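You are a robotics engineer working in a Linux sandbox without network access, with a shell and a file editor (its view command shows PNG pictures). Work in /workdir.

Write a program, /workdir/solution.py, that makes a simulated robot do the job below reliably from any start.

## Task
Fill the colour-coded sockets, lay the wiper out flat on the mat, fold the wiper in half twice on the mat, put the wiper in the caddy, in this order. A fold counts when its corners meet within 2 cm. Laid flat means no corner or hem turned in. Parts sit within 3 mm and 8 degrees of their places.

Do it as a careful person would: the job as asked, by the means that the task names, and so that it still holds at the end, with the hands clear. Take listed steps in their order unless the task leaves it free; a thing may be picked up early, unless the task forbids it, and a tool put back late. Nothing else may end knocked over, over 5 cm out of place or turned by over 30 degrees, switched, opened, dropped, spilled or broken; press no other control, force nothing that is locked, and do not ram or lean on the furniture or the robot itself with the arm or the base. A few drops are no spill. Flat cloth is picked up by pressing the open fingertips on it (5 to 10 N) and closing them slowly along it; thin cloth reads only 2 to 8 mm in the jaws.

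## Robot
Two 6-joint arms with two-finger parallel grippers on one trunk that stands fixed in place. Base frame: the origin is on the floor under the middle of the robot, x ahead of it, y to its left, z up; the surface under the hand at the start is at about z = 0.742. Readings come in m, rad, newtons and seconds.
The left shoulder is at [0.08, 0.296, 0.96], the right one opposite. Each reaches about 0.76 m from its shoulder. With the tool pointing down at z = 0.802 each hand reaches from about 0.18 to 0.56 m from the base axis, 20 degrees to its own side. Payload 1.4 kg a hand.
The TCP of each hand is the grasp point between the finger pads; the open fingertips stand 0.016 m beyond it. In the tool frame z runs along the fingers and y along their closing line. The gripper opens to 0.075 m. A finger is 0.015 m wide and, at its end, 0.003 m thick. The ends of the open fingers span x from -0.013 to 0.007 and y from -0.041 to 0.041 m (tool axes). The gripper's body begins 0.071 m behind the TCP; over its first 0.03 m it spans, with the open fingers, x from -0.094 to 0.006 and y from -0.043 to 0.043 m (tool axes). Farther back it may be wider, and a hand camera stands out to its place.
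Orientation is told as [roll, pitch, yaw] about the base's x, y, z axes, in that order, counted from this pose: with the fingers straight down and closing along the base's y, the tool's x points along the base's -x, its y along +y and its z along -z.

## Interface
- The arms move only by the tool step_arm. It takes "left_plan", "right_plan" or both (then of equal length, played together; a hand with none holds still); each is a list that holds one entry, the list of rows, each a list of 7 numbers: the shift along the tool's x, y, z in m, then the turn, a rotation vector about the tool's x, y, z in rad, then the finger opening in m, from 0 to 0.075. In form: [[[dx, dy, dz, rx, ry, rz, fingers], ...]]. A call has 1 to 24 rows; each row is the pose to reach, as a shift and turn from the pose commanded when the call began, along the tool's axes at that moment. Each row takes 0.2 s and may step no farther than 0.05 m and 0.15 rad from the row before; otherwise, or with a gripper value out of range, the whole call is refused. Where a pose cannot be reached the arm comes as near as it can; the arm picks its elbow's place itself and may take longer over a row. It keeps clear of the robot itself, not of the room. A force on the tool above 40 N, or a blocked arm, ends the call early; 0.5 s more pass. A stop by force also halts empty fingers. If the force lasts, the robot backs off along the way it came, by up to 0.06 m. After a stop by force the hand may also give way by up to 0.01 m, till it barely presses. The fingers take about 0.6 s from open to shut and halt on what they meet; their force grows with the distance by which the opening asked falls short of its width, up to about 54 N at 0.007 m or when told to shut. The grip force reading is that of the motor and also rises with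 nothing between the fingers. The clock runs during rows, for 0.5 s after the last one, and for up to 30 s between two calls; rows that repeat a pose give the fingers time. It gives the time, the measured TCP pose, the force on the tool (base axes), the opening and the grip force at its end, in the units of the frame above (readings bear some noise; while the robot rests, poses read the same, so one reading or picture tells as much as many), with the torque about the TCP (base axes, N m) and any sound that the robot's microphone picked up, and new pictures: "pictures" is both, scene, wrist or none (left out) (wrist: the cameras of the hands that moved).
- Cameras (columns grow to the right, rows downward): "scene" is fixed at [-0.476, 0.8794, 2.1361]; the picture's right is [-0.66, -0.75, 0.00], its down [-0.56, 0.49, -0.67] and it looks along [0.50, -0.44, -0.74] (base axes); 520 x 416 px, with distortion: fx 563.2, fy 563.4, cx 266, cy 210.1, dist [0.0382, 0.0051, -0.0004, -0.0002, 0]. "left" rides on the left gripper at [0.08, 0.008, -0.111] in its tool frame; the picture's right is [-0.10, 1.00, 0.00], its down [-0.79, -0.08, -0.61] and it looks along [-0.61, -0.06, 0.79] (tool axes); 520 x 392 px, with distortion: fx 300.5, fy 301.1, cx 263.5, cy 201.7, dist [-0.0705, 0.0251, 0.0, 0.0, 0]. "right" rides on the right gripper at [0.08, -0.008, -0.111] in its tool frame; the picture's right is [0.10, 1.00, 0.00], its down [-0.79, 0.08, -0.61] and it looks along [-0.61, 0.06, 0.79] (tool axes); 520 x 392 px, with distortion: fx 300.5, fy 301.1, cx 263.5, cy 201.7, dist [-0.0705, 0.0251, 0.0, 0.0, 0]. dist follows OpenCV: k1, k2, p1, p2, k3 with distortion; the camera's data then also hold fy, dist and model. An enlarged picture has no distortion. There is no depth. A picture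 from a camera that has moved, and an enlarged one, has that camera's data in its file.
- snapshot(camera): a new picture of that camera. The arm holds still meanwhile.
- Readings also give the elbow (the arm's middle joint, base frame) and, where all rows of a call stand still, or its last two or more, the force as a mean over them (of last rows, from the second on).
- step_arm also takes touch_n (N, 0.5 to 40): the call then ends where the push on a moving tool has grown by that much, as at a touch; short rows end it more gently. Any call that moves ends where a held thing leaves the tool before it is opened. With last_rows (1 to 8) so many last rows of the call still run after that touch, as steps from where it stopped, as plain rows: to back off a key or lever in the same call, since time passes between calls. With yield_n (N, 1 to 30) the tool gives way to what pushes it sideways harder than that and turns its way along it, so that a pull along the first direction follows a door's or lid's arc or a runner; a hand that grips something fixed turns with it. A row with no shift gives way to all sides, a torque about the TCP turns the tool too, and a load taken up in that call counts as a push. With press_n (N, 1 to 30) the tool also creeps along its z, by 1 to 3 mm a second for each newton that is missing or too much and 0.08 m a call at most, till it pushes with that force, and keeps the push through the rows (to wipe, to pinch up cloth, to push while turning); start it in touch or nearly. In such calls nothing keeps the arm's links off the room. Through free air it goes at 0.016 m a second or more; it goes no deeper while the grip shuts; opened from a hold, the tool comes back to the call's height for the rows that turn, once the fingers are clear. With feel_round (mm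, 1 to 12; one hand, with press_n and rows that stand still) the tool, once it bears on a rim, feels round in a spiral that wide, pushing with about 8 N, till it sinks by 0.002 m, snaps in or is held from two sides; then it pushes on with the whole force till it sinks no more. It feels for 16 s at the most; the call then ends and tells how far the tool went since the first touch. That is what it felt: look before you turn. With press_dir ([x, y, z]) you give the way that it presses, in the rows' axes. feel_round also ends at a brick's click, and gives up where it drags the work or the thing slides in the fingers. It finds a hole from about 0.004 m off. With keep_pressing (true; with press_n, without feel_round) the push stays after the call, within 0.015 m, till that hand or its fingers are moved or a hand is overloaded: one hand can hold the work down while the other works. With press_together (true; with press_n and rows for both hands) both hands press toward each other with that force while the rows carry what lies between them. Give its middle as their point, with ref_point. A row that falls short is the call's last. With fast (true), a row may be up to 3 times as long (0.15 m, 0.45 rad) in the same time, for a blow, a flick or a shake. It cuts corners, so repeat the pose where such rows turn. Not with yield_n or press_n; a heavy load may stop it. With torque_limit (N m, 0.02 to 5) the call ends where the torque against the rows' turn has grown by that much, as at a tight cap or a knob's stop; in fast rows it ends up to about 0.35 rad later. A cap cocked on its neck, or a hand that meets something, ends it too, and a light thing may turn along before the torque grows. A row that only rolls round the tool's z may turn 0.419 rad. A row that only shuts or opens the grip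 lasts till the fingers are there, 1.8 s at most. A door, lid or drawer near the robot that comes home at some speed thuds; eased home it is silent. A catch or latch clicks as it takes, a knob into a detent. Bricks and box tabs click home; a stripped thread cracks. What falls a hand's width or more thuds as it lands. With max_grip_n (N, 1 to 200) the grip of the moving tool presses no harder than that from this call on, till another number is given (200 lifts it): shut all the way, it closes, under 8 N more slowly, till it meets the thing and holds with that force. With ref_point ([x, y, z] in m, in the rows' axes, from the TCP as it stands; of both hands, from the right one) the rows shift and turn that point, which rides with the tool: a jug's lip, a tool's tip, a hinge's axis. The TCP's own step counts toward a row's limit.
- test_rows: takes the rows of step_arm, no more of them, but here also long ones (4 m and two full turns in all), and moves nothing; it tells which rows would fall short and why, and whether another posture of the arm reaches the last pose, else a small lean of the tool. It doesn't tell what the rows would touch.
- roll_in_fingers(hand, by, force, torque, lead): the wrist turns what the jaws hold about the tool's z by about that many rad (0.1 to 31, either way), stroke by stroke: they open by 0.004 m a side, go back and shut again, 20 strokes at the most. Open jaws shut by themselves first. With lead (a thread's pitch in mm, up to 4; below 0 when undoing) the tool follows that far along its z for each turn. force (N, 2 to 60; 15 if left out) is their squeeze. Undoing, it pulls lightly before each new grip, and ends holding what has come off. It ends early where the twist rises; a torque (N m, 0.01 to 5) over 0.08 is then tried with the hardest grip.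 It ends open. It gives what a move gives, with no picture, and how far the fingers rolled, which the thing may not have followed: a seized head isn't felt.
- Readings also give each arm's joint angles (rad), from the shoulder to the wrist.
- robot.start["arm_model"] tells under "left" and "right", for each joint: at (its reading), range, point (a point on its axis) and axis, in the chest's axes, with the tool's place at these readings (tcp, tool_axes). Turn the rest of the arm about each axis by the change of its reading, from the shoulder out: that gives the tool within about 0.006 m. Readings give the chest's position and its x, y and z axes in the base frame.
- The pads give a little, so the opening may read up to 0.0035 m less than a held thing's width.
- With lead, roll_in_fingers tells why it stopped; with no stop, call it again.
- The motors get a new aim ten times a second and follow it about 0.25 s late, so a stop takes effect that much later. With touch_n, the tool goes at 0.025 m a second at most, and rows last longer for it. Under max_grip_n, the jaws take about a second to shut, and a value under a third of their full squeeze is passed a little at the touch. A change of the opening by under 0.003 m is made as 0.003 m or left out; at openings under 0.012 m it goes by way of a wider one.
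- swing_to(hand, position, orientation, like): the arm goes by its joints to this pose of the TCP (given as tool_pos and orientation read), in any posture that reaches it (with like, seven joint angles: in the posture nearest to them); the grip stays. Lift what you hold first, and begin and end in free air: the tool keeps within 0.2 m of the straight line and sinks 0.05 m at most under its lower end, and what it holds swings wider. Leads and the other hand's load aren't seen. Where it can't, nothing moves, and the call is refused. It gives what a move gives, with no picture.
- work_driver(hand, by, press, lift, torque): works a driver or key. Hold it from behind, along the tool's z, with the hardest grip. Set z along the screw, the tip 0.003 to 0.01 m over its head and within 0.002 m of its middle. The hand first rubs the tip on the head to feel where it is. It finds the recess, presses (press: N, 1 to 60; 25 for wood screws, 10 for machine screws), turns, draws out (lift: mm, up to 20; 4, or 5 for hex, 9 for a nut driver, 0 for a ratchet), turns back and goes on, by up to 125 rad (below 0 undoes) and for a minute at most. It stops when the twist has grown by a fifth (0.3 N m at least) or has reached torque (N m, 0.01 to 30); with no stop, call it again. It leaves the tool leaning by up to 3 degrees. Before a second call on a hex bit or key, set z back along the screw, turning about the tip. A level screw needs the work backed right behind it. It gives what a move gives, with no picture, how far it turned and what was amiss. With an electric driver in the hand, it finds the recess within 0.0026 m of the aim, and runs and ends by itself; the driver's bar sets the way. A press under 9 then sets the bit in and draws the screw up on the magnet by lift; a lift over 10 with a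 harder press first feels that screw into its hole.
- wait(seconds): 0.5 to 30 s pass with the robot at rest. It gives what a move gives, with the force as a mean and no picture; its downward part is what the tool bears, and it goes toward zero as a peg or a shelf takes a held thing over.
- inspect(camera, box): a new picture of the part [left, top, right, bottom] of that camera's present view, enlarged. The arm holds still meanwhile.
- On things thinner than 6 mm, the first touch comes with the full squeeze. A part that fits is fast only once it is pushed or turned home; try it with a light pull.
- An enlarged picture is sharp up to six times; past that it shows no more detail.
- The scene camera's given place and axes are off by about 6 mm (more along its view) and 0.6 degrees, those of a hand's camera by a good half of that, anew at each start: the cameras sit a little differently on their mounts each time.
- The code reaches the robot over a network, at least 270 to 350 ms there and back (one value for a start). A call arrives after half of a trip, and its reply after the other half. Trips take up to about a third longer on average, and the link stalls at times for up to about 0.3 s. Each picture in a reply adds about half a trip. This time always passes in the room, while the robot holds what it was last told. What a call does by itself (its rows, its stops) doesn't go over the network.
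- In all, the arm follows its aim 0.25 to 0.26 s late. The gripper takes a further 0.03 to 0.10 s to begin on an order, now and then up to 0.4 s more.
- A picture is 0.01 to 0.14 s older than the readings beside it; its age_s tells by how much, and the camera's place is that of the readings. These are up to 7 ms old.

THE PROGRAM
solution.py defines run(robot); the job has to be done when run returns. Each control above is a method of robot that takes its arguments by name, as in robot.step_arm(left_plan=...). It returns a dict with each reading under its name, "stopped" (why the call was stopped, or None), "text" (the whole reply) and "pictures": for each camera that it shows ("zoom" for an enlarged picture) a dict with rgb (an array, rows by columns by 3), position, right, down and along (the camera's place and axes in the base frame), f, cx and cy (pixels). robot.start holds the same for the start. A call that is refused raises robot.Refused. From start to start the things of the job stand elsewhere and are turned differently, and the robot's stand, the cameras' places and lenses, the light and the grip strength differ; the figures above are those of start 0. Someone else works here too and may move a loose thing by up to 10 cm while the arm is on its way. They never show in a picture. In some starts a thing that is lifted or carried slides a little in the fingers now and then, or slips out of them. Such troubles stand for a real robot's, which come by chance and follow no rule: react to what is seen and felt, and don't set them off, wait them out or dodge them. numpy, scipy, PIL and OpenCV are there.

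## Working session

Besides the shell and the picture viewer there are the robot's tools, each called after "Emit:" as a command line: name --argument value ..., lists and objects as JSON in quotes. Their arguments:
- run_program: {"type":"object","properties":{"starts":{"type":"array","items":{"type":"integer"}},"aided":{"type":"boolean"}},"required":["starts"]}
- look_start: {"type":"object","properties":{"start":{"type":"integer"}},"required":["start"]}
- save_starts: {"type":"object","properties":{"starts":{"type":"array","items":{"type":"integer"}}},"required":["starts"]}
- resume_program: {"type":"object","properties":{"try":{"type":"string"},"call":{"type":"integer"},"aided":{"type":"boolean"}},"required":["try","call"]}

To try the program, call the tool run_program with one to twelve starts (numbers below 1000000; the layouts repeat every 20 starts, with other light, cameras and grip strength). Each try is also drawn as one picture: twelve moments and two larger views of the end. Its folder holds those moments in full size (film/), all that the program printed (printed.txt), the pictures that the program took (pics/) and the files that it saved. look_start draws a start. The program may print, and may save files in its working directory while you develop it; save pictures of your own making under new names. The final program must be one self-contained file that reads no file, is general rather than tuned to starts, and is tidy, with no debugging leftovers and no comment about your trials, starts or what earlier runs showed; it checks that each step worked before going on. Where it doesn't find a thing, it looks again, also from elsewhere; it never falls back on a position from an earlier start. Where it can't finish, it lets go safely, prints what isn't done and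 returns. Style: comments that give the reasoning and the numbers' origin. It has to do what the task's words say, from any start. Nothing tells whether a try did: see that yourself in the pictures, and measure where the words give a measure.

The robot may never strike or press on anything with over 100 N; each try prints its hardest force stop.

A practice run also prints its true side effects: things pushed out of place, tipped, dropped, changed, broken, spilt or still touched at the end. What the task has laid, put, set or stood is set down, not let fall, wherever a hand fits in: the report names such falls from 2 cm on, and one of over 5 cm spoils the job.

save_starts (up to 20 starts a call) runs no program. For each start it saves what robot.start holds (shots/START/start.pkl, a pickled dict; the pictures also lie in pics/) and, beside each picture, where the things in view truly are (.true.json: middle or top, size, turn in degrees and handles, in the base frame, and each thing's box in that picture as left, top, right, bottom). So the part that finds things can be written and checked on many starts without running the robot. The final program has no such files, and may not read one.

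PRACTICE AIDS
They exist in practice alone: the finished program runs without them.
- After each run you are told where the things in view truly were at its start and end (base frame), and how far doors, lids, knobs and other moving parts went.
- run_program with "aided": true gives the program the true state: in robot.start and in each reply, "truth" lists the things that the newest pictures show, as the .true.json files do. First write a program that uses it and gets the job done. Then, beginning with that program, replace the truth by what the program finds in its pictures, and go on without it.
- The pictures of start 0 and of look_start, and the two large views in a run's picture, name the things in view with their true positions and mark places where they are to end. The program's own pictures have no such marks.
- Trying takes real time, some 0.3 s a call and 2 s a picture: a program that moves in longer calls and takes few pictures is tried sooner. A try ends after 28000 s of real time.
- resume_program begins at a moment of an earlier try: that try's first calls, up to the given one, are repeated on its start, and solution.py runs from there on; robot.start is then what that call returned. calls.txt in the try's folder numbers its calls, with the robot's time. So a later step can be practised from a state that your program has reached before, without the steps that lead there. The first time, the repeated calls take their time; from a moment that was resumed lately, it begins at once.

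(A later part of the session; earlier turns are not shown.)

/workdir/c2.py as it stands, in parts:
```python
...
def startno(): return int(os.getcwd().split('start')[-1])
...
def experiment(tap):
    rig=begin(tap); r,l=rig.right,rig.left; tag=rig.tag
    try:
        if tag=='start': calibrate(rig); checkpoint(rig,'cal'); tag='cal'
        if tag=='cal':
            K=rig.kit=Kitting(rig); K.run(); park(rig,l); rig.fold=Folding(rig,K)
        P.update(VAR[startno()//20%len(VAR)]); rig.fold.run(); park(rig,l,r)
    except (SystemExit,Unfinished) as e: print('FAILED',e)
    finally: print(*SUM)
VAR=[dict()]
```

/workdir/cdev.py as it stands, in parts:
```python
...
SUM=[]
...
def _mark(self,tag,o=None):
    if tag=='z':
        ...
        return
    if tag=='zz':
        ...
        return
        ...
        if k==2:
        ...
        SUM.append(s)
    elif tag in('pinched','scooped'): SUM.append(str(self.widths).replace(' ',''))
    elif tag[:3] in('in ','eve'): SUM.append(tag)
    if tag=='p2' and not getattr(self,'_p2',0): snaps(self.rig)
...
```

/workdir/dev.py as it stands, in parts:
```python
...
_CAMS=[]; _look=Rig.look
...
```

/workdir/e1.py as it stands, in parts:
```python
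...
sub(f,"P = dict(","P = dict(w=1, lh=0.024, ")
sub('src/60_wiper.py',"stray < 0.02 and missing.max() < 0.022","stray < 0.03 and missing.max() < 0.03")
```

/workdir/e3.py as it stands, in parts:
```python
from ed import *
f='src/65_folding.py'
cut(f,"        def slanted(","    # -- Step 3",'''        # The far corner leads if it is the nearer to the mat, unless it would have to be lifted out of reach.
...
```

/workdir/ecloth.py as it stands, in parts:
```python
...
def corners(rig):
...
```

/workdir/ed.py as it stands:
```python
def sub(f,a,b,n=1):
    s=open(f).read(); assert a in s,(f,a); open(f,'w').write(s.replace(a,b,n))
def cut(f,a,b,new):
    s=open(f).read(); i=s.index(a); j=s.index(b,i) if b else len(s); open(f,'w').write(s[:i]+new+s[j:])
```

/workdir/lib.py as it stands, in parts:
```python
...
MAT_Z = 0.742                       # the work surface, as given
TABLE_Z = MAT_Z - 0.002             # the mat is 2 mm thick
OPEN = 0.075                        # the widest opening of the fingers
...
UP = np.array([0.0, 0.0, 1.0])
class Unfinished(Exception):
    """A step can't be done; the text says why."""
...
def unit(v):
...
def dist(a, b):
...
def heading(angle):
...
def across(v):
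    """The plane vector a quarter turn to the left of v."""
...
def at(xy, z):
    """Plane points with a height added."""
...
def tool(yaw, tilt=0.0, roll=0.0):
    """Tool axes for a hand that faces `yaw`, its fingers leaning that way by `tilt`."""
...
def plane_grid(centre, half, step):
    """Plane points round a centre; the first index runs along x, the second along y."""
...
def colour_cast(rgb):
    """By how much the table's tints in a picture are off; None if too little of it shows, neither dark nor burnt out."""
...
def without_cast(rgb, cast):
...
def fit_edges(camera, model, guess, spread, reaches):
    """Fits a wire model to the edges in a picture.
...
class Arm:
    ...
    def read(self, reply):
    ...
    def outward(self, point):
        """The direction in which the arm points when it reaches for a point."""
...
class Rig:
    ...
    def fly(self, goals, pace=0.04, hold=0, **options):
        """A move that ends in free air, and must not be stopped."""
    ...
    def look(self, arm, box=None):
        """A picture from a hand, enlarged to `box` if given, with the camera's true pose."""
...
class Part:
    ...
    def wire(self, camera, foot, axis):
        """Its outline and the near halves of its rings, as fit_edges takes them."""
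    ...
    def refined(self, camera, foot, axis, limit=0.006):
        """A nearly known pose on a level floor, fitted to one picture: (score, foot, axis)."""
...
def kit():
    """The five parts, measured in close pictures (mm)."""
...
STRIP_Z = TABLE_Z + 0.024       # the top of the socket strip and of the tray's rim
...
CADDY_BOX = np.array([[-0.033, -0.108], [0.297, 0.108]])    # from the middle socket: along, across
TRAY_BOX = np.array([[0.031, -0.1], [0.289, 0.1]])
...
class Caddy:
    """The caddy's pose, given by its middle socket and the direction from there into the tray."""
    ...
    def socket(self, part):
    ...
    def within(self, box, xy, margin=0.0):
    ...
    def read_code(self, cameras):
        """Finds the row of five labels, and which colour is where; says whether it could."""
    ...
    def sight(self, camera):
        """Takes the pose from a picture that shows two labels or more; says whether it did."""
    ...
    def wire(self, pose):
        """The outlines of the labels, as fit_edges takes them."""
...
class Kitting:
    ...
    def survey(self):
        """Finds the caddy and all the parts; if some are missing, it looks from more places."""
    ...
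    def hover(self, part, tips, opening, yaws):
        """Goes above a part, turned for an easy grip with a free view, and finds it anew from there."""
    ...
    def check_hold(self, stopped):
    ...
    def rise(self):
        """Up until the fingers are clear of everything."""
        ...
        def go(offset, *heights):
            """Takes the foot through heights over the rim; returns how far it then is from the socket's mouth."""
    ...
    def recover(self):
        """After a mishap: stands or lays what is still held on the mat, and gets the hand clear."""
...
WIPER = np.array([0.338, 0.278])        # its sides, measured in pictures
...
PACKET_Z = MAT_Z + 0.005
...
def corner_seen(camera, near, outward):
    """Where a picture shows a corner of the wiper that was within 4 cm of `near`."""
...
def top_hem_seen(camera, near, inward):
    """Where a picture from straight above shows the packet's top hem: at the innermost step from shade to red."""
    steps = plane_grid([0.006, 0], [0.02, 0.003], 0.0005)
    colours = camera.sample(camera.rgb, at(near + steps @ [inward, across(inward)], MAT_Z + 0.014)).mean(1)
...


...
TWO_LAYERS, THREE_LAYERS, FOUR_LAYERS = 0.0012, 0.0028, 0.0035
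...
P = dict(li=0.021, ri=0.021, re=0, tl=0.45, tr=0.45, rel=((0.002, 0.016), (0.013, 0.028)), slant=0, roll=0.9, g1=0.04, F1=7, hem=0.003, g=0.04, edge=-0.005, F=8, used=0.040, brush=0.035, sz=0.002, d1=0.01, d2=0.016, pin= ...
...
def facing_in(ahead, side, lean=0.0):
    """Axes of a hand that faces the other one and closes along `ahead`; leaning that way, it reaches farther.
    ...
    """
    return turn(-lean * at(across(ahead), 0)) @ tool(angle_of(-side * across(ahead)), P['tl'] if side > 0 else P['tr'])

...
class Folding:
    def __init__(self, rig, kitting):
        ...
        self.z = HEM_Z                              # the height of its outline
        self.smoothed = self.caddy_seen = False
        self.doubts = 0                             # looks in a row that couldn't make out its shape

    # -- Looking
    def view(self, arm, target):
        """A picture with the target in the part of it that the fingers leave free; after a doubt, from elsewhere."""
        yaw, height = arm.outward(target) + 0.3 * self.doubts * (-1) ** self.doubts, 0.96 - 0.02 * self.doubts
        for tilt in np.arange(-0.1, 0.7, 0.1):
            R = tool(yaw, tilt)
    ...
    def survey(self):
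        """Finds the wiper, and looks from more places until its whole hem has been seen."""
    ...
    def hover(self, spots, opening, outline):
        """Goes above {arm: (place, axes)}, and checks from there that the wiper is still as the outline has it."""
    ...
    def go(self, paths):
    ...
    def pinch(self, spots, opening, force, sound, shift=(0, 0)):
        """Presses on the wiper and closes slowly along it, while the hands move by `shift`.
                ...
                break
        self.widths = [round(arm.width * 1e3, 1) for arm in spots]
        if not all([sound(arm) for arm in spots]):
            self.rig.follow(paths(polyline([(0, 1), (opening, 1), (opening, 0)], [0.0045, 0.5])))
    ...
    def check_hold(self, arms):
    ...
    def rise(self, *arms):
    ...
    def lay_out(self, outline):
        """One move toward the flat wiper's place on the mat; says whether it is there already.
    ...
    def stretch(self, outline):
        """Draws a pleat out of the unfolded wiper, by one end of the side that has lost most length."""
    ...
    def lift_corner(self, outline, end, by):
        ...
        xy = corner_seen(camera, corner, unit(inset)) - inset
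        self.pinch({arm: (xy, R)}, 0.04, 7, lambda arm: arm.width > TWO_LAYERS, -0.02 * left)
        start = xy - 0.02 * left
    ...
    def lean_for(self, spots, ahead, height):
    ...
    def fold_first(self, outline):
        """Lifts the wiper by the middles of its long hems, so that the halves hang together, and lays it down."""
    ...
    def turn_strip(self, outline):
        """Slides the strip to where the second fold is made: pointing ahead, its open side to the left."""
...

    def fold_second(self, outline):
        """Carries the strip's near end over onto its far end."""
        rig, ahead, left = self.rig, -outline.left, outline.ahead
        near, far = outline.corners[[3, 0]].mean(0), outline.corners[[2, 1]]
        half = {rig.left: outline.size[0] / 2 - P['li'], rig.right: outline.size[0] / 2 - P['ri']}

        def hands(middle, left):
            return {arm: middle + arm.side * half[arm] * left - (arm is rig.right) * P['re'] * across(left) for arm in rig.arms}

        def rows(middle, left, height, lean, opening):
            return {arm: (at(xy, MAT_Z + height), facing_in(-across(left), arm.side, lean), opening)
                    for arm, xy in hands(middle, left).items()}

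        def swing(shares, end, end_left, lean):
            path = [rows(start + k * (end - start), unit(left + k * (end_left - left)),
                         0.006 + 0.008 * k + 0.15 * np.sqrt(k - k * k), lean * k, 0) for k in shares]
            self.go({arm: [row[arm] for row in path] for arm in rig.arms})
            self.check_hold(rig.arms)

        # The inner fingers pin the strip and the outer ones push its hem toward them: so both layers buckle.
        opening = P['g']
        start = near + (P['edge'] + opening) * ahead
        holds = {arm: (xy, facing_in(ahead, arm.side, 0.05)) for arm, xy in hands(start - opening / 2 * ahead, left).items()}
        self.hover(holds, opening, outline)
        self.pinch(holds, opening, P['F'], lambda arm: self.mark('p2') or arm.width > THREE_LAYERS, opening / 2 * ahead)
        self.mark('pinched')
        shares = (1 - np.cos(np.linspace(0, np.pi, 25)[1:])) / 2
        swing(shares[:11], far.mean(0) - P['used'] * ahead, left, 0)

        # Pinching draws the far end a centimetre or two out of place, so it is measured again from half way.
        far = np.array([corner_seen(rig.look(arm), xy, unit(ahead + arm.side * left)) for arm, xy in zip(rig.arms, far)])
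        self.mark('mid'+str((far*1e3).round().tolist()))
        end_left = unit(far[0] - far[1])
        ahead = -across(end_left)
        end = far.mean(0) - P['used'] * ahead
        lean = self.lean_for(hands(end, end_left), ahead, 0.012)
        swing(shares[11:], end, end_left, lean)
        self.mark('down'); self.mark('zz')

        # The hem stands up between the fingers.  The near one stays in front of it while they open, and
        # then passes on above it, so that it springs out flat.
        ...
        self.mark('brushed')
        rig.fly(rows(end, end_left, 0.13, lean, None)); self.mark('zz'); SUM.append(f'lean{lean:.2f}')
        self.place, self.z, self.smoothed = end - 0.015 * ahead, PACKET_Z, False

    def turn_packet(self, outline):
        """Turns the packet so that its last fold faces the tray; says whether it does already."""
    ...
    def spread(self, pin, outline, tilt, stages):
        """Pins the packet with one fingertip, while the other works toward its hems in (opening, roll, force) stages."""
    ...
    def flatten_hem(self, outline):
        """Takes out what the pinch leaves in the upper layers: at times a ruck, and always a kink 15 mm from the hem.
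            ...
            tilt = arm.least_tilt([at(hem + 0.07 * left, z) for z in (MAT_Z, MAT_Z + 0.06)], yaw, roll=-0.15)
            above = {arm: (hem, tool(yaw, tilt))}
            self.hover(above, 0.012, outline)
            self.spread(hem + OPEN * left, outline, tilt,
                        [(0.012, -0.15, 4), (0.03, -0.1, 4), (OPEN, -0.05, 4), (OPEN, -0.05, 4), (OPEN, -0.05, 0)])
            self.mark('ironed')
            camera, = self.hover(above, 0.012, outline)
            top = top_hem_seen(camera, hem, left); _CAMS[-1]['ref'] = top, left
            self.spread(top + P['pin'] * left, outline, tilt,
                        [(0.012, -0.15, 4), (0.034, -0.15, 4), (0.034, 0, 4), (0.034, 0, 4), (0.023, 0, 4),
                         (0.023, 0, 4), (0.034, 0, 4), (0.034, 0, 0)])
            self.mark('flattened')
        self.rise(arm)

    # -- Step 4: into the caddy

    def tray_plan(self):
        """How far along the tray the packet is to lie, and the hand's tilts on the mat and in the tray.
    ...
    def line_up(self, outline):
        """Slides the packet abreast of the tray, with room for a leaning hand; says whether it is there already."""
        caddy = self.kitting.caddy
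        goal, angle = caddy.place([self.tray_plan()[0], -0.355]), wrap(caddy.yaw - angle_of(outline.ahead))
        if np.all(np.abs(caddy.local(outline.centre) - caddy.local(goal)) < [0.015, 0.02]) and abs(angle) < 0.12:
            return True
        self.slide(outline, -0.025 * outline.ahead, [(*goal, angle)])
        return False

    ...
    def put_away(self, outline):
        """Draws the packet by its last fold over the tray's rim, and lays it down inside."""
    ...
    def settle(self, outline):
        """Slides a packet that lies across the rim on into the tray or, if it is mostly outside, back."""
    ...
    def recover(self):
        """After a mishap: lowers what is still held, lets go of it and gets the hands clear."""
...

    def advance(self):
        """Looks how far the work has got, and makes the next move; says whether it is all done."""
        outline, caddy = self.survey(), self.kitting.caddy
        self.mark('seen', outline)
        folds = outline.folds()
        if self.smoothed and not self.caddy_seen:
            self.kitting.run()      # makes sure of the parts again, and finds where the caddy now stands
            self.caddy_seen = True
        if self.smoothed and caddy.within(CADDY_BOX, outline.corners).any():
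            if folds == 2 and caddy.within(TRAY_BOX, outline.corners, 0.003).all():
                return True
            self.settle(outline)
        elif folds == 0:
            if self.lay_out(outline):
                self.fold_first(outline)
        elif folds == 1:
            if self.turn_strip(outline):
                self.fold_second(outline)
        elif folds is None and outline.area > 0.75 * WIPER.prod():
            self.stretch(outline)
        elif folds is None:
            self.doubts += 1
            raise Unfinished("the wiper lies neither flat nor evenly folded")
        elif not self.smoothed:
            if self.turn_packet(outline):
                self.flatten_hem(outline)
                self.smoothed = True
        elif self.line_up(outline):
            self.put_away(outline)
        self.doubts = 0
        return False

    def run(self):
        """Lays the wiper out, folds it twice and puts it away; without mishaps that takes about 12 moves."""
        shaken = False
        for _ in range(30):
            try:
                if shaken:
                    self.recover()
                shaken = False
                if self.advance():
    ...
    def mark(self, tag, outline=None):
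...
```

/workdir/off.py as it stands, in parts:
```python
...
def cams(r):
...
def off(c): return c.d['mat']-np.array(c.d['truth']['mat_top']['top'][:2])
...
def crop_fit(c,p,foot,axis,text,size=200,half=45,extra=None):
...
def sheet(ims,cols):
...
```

View /workdir/tmp/a.png

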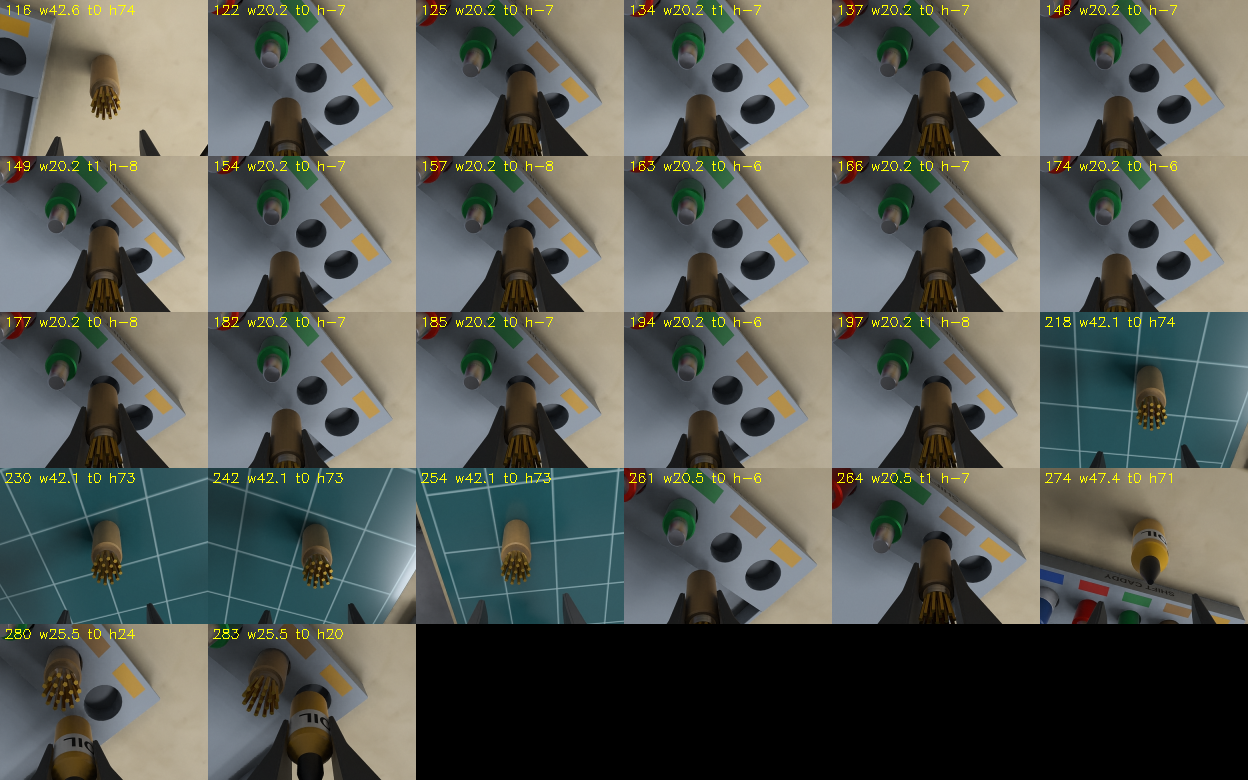

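```bash
cd /workdir; cat > t47.py <<'E'
from off import *
import importlib.util
A=[c for c in cams('160_start24') if c.d['arm']=='left']
casts=[k for k in (colour_cast(c.rgb) for c in A if c.d['n']<120) if k is not None]; cast=np.median(casts,0)
K=Caddy(); K.read_code([c for c in A if 38<=c.d['n']<=48 and not c.d['zoom']]); p=kit()[3]; ims=[]
for c in A:
    n=c.d['n']
    if not c.d['zoom'] or not 115<n<266: continue
    t=c.d['truth']; P,R=c.d['pose']; x=np.array(t['tip brush']['centre']); 
    if c.d['width']>.03:
        s0=p.refined(c,at(x[:2]+off(c),MAT_Z if n>200 else TABLE_Z),UP,.015); del c.colours,c.shades
        c.rgb=without_cast(c.rgb,cast); s=p.refined(c,at(x[:2]+off(c),MAT_Z if n>200 else TABLE_Z),UP,.015); print(n,'score',round(s0[0],2),round(s[0],2),(s[1][:2]-x[:2]-off(c))*1e3); continue
    K.sight(c); y,sh=fit_edges(c,K.wire,[*K.origin,K.yaw],[.004,.004,.02],[.004,.002,.001]); K.origin,K.yaw=y[:2],y[2]
    ts=np.array(t['caddy_top']['top'][:2])+[-.16,.04]
    foot=P-0.029*UP+R@[-.004,0,0]
    def pose(v): return foot+v[0]*UP+v[1]*R[:,1]+v[2]*R[:,0],UP
    v,share=fit_edges(c,lambda v:p.wire(c,*pose(v)),[0,0,0],[.0002,.0007,.002],[.003,.0015,.001])
    print(n,'true part-socket',np.round((x[:2]-ts)*1e3),'tips-socket',np.round((P[:2]-K.socket(p))*1e3,1),'fit',np.round(v*1e3,1),round(share,2),'fit-socket',np.round((pose(v)[0][:2]-K.socket(p))*1e3,1),'lab',round(sh,2),'z',round((x[2]-.036-P[2]+.029)*1e3,1))
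    if n in(122,125,261,264): ims.append(crop_fit(c,p,*pose(v),str(n),320,160,at(K.socket(p)+.0118*heading(np.arange(0,6.3,.2)).T,STRIP_Z)))
sheet(ims,4)
E
python3 t47.py
```

```text
116 score 0.85 0.9 [3.0127 1.009 ]
122 true part-socket [27.  1.] tips-socket [23.4 -2.5] fit [-0.  -0.7 -1.3] 0.84 fit-socket [27.2  1.1] lab 1.0 z 0.4
125 true part-socket [-1.  1.] tips-socket [-4.  -2.1] fit [-0.  -0.5 -0.7] 0.83 fit-socket [-0.7  1.2] lab 1.0 z 0.2
134 true part-socket [26. -2.] tips-socket [23.  -5.1] fit [-0.  -0.8 -0.7] 0.95 fit-socket [26.6 -2. ] lab 1.0 z -0.2
137 true part-socket [ 0. -2.] tips-socket [-2.8 -4.2] fit [-0.  -0.7 -0.6] 0.89 fit-socket [ 0.6 -1. ] lab 1.0 z 0.2
146 true part-socket [25. -3.] tips-socket [22.1 -4.9] fit [-0.  -1.4 -0.9] 0.95 fit-socket [26.2 -1.9] lab 1.0 z 0.2
149 true part-socket [-1. -2.] tips-socket [-3.9 -4.3] fit [-0.  -0.7 -0.5] 0.85 fit-socket [-0.5 -1.2] lab 1.0 z 0.5
154 true part-socket [26. -3.] tips-socket [22.1 -5.7] fit [-0.  -1.5 -1. ] 0.82 fit-socket [26.4 -2.7] lab 1.0 z 0.4
157 true part-socket [ 0. -3.] tips-socket [-2.3 -5. ] fit [-0.  -0.8 -0.6] 0.94 fit-socket [ 1.2 -1.8] lab 1.0 z 0.9
163 true part-socket [26. -1.] tips-socket [22.7 -3.3] fit [-0.  -1.2 -0.7] 0.86 fit-socket [26.6 -0.3] lab 1.0 z -0.8
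166 true part-socket [-2. -2.] tips-socket [-4.5 -3.9] fit [-0.  -1.1 -0.5] 0.79 fit-socket [-0.9 -1. ] lab 1.0 z -0.0
174 true part-socket [27. -2.] tips-socket [23.5 -4.3] fit [-0.  -1.5 -0.5] 0.71 fit-socket [27.4 -1.8] lab 1.0 z -0.7
177 true part-socket [ 0. -2.] tips-socket [-2.9 -4.1] fit [-0.  -1.2 -0.6] 0.89 fit-socket [ 0.8 -1.2] lab 0.99 z 0.8
182 true part-socket [25. -2.] tips-socket [22.5 -4.6] fit [-0.  -1.1 -0.7] 0.79 fit-socket [26.3 -1.6] lab 1.0 z 0.2
185 true part-socket [-2. -1.] tips-socket [-4.9 -3.5] fit [-0.  -1.  -0.8] 0.85 fit-socket [-1.1 -0.4] lab 1.0 z 0.3
194 true part-socket [26. -1.] tips-socket [22.3 -2.3] fit [ 0.  -0.  -1.1] 0.38 fit-socket [25.5  1.7] lab 0.99 z -0.6
197 true part-socket [-1. -2.] tips-socket [-4.3 -4.1] fit [-0.  -1.  -0.8] 0.87 fit-socket [-0.5 -1. ] lab 1.0 z 0.7
218 score 0.44 0.78 [0.6197 0.1471]
230 score 0.72 0.81 [0.012  0.5074]
242 score 0.57 0.75 [0.9448 0.3102]
254 score 0.85 0.9 [0.0444 1.5113]
261 true part-socket [28. -2.] tips-socket [24.5 -4.5] fit [-0.  -0.9 -0.9] 0.84 fit-socket [28.7 -1.9] lab 0.99 z -1.5
264 true part-socket [1. 0.] tips-socket [-2.5 -2.2] fit [ 0.  -1.3 -1.3] 0.74 fit-socket [2.2 0.4] lab 1.0 z -0.0
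```

View /workdir/tmp/a.png

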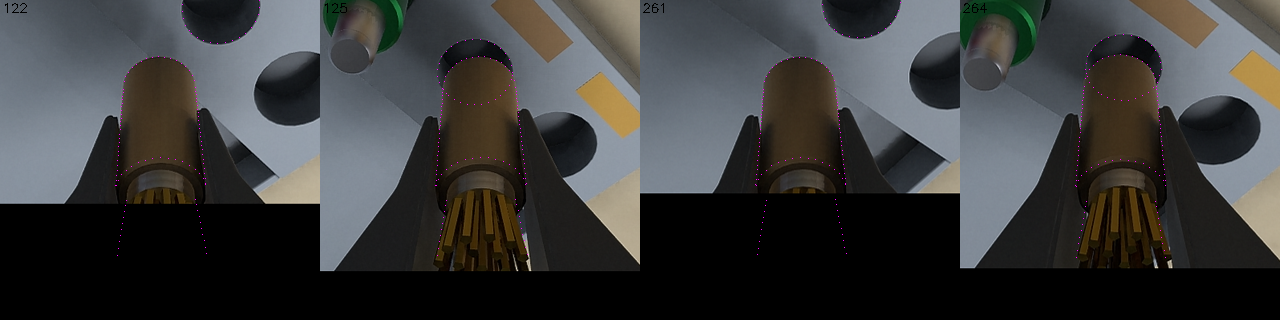

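```bash
cd /workdir; python3 - <<'E'
import glob,re,numpy as np
for kind in('folds1','folds2'):
  rows=[]
  for d in sorted(glob.glob('runs/160_*')+glob.glob('runs/121_*')+glob.glob('runs/16[23]_*')):
    try: T=[l for l in open(d+'/trace.txt') if kind in l]
    except: continue
    for l in (T[:1] if kind=='folds1' else T[:1]+T[2:3]+T[-1:]):
        W=np.array(eval([x for x in l.split() if x.startswith('[[')][0]),float); D=np.sort(np.linalg.norm(W[:,None,:2]-W[:,:2],axis=-1).ravel())
        s=sorted(map(int,re.search(r'size\[ *(\d+) +(\d+)',l).groups())); rows.append((int(D[6] if kind=='folds1' else D[-1]),*s))
  print(kind,sorted(rows))
E
```

```text
folds1 [(4, 168, 277), (6, 167, 277), (6, 168, 276), (7, 168, 274), (7, 168, 276), (8, 167, 275), (8, 168, 276), (8, 168, 276), (8, 168, 276), (8, 168, 276), (8, 168, 277), (8, 168, 278), (8, 169, 275), (9, 167, 277), (9, 168, 275), (9, 168, 276), (9, 168, 276), (9, 168, 277), (9, 168, 278), (9, 169, 276), (26, 165, 278), (33, 166, 282)]
folds2 [(4, 138, 169), (4, 140, 169), (4, 141, 173), (5, 137, 168), (5, 138, 169), (5, 139, 169), (5, 139, 170), (5, 139, 171), (5, 140, 172), (5, 144, 169), (6, 139, 170), (6, 139, 170), (6, 140, 169), (6, 140, 169), (6, 140, 170), (7, 138, 169), (7, 138, 170), (7, 139, 169), (7, 142, 170), (8, 138, 169), (8, 139, 170), (8, 140, 171), (8, 141, 170), (8, 141, 171), (9, 141, 170), (10, 136, 170), (11, 136, 168), (11, 136, 168), (11, 139, 170), (12, 127, 169), (12, 136, 169), (12, 137, 169), (12, 139, 175), (13, 144, 170), (13, 145, 168), (14, 137, 170), (14, 137, 170), (14, 143, 170), (15, 138, 168), (15, 138, 170), (15, 139, 168), (15, 140, 169), (16, 137, 168), (16, 138, 169), (17, 137, 169), (17, 138, 169), (18, 136, 169), (18, 139, 168), (19, 138, 167), (20, 138, 167), (20, 138, 169),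 (21, 137, 168), (21, 138, 168), (21, 138, 168), (21, 139, 168), (21, 141, 170), (22, 143, 171), (23, 142, 170), (24, 139, 166), (27, 142, 172), (28, 140, 168), (31, 139, 168), (46, 146, 178), (54, 155, 171), (69, 152, 177), (73, 152, 178), (73, 153, 178)]
```

```bash
cd /workdir; cp -r src tmp/src_0900; cat > e.py <<'E'
from ed import *
import re
f='src/65_folding.py'
s=open(f).read()
s=re.sub(r'\nP = dict\(.*\n','\n',s)
s=s.replace("P['tl'] if side > 0 else P['tr']","0.45")
s=s.replace("        self.widths = [round(arm.width * 1e3, 1) for arm in spots]\n","")
s=re.sub(r"\n *self\.widths = .*","",s)
s=s.replace("lambda arm: self.mark('p2') or arm.width","lambda arm: arm.width")
s=s.replace("; self.mark('zz'); SUM.append(f'lean{lean:.2f}')","")
s=re.sub(r"\n *self\.mark\(.*","",s)
s=s.replace("; _CAMS[-1]['ref'] = top, left","")
s=s.replace("P['g1']","0.04").replace("P['F1']","7")
open(f,'w').write(s)
cut(f,'    def fold_second(self, outline):','    def turn_packet(self, outline):','''    def fold_second(self, outline):
        """Carries the strip's near end over onto its far end."""
        rig, ahead, left = self.rig, -outline.left, outline.ahead
        near, far = outline.corners[[3, 0]].mean(0), outline.corners[[2, 1]]
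        opening = 0.04      # of the fingers; as much cloth goes into the pleat, and comes out of it again

        def hands(middle, left):
            return {arm: middle + arm.side * (outline.size[0] / 2 - 0.021) * left for arm in rig.arms}

        def poses(middle, left, height, lean, gap):
            return {arm: (at(xy, MAT_Z + height), facing_in(-across(left), arm.side, lean), gap)
                    for arm, xy in hands(middle, left).items()}

        def swing(shares, end, end_left, lean):
            """An arch 7.5 cm high, well within the 10 cm of cloth between the fingers and the fold."""
            path = [poses(start + k * (end - start), unit(left + k * (end_left - left)),
                          0.006 + 0.008 * k + 0.15 * np.sqrt(k - k * k), lean * k, 0) for k in shares]
            self.go({arm: [row[arm] for row in path] for arm in rig.arms})
            self.check_hold(rig.arms)

        # The inner fingers pin the strip and the outer ones, from 5 mm beyond it, push its hem toward
        # them: so both layers buckle.
        start = near + (opening - 0.005) * ahead
        holds = {arm: (xy, facing_in(ahead, arm.side, 0.05))
                 for arm, xy in hands(start - opening / 2 * ahead, left).items()}
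        self.hover(holds, opening, outline)
        self.pinch(holds, opening, 8, lambda arm: arm.width > THREE_LAYERS, opening / 2 * ahead)
        shares = (1 - np.cos(np.linspace(0, np.pi, 25)[1:])) / 2
        swing(shares[:11], far.mean(0) - opening * ahead, left, 0)

        # Pinching draws the far end a centimetre or two out of place, so it is measured again from half way.
        far = np.array([corner_seen(rig.look(arm), xy, unit(ahead + arm.side * left)) for arm, xy in zip(rig.arms, far)])
        end_left = unit(far[0] - far[1])
        ahead = -across(end_left)
        end = far.mean(0) - opening * ahead
        swing(shares[11:], end, end_left, self.lean_for(hands(end, end_left), ahead, 0.012))

        # The hem stands up between the fingers.  The near one stays in front of it while they open, and
        # then passes on above it, so that it springs out flat.
        lean = self.lean_for(hands(end + 0.036 * ahead, end_left), ahead, 0.04)
        for shift, height in (0.002, 0.016), (0.013, 0.028):
            middle = at(end + shift * ahead, height) + 0.045 / 2 * at(np.cos(lean) * ahead, np.sin(lean))
            rig.fly(poses(middle[:2], end_left, middle[2], lean, 0.045), pace=0.005)
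        rig.fly(poses(end, end_left, 0.13, lean, None))
        self.place, self.z, self.smoothed = end - 0.015 * ahead, PACKET_Z, False

''')
cut(f,'            above = {arm: (hem, tool(yaw, tilt))}','    # -- Step 4: into the caddy','''            above = {arm: (hem, tool(yaw, tilt))}
            self.hover(above, 0.012, outline)
            for _ in range(3):
                # These rolls keep the brushing finger 3 mm above the pinning one, just touching the top layer.
                self.spread(hem + OPEN * left, outline, tilt,
                            [(0.012, -0.15, 4), (0.03, -0.1, 4), (OPEN, -0.05, 4), (OPEN, -0.05, 4), (OPEN, -0.05, 0)])
                top = top_hem_seen(*self.hover(above, 0.012, outline), hem, left)
                if dist(top, hem) < 0.014:
                    break
            self.askew |= dist(top, hem) > 0.024    # the task's 2 cm, and 4 mm that a raised hem gains when laid flat
            self.spread(top + 0.033 * left, outline, tilt,
                        [(0.012, -0.15, 4), (0.034, -0.15, 4), (0.034, 0, 4), (0.034, 0, 4), (0.023, 0, 4),
                         (0.023, 0, 4), (0.034, 0, 4), (0.034, 0, 0)])
        self.rise(arm)

''')
sub(f,'''        self.smoothed = self.caddy_seen = False
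        self.doubts = 0                             # looks in a row that couldn't make out its shape
''','''        self.smoothed = self.askew = False          # the packet's hem has been flattened; it fell short
        self.caddy_seen = False                     # since the packet was last moved toward it
        self.mishaps = 0                            # moves in a row that have gone wrong
        self.nudges = 0                             # slides of the packet on the caddy
''')
sub(f,'''after a doubt, from elsewhere."""
        yaw, height = arm.outward(target) + 0.3 * self.doubts * (-1) ** self.doubts, 0.96 - 0.02 * self.doubts
''','''after a mishap, from elsewhere."""
        yaw, height = arm.outward(target) + (0, -0.3, 0.5)[self.mishaps % 3], 0.96 - 0.02 * (self.mishaps % 3)
''')
sub(f,'''        caddy = self.kitting.caddy
        along, first, last = self.tray_plan()
        here, aside''','''        caddy = self.kitting.caddy
        self.nudges += 1
        if self.nudges > 4:
            raise Unfinished("the wiper won't lie within the tray")
        along, first, last = self.tray_plan()
        here, aside''')
s=open(f).read(); s=s[:s.index('    def advance(self):')]+'''    def advance(self):
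        """Looks how far the work has got, and makes the next move; says whether it is all done."""
        outline, caddy = self.survey(), self.kitting.caddy
        folds = outline.folds()
        if self.smoothed and not self.caddy_seen:
            self.kitting.run()      # makes sure of the parts again, and finds where the caddy now stands
            self.caddy_seen = True
        on_caddy = self.smoothed and caddy.within(CADDY_BOX, outline.corners).any()
        if on_caddy and not caddy.within(TRAY_BOX, outline.corners, 0.003).all():
            self.settle(outline)
        elif folds is None and outline.area > 0.75 * WIPER.prod():
            self.stretch(outline)
        elif folds is None:
            raise Unfinished("the wiper lies neither flat nor evenly folded")
        elif folds == 0:
            if self.lay_out(outline):
                self.fold_first(outline)
        elif folds == 1:
            if self.turn_strip(outline):
                self.fold_second(outline)
        elif on_caddy:
            return True
        elif not self.smoothed:
            if self.turn_packet(outline):
                self.flatten_hem(outline)
                self.smoothed = True
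        elif self.line_up(outline):
            self.put_away(outline)
        return False

    def run(self):
        """Lays the wiper out, folds it twice and puts it away; without mishaps that takes about 12 moves."""
        for _ in range(30):
            try:
                if self.mishaps:
                    self.recover()
                if self.advance():
                    break
                self.mishaps = 0
            except Unfinished as mishap:
                self.mishaps += 1
                if self.mishaps > 5:
                    raise
                print(f"trying again: {mishap}")
        else:
            raise Unfinished("the wiper's moves don't lead to the goal")
        if self.askew:
            raise Unfinished("it is in the caddy, but its corners were seen more than 2 cm apart")
'''
open(f,'w').write(s)
sub('src/60_wiper.py','plane_grid([0.006, 0], [0.02, 0.003], 0.0005)','plane_grid([0.009, 0], [0.023, 0.003], 0.0005)')
# dev wrappers
s=open('cdev.py').read()
s=s.replace("    elif tag in('pinched','scooped'): SUM.append(str(self.widths).replace(' ',''))\n","")
s+='''
Folding.mishaps=Folding.nudges=0; Folding.askew=False
def _after(name,f):
    g=getattr(Folding,name)
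    def h(self,*a,**k):
        r=g(self,*a,**k); f(self,r,*a); return r
    setattr(Folding,name,h)
_after('survey',lambda s,r: s.mark('seen',r))
_after('pinch',lambda s,r,*a: (SUM.append('[%.1f,%.1f]'%(s.rig.left.width*1e3,s.rig.right.width*1e3)),s.mark('pinched')))
_after('scoop',lambda s,r,o: (SUM.append('sc[%.1f,%.0f]'%(s.rig.left.width*1e3,(o.corners[[0,3]].mean(0)-s.rig.left.pose[0][:2])@o.left*1e3)),s.mark('scooped')))
_after('spread',lambda s,r,pin,o,t,st: s.mark('ironed' if len(st)==5 else 'flattened'))
_ths=top_hem_seen
def top_hem_seen(c,near,inward):
    r=_ths(c,near,inward); _CAMS[-1]['ref']=r,inward; SUM.append('h%.0f'%((r-near)@inward*1e3)); return r
'''
open('cdev.py','w').write(s)
s=open('c2.py').read().replace("P.update(VAR[startno()//20%len(VAR)]); ",""); open('c2.py','w').write(s)
E
python3 e.py; grep -n "P\[\|mark\|SUM\|_CAMS\|doubts" src/*.py; ./mk.sh cdev.py c2.py; python3 -m pyflakes lib.py 2>&1 | head; awk 'length>120{print FILENAME": "FNR": "length}' src/*.py
```

```text
python3.13: No module named pyflakes
src/15_vision.py: 17: 121
src/20_arm.py: 343: 125
src/50_parts.py: 120: 123
src/55_kitting.py: 183: 121
src/55_kitting.py: 210: 121
src/65_folding.py: 117: 121
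src/65_folding.py: 259: 123
src/65_folding.py: 266: 124
src/65_folding.py: 349: 121
src/65_folding.py: 373: 121
src/65_folding.py: 417: 121
src/65_folding.py: 422: 127
src/65_folding.py: 514: 121
```

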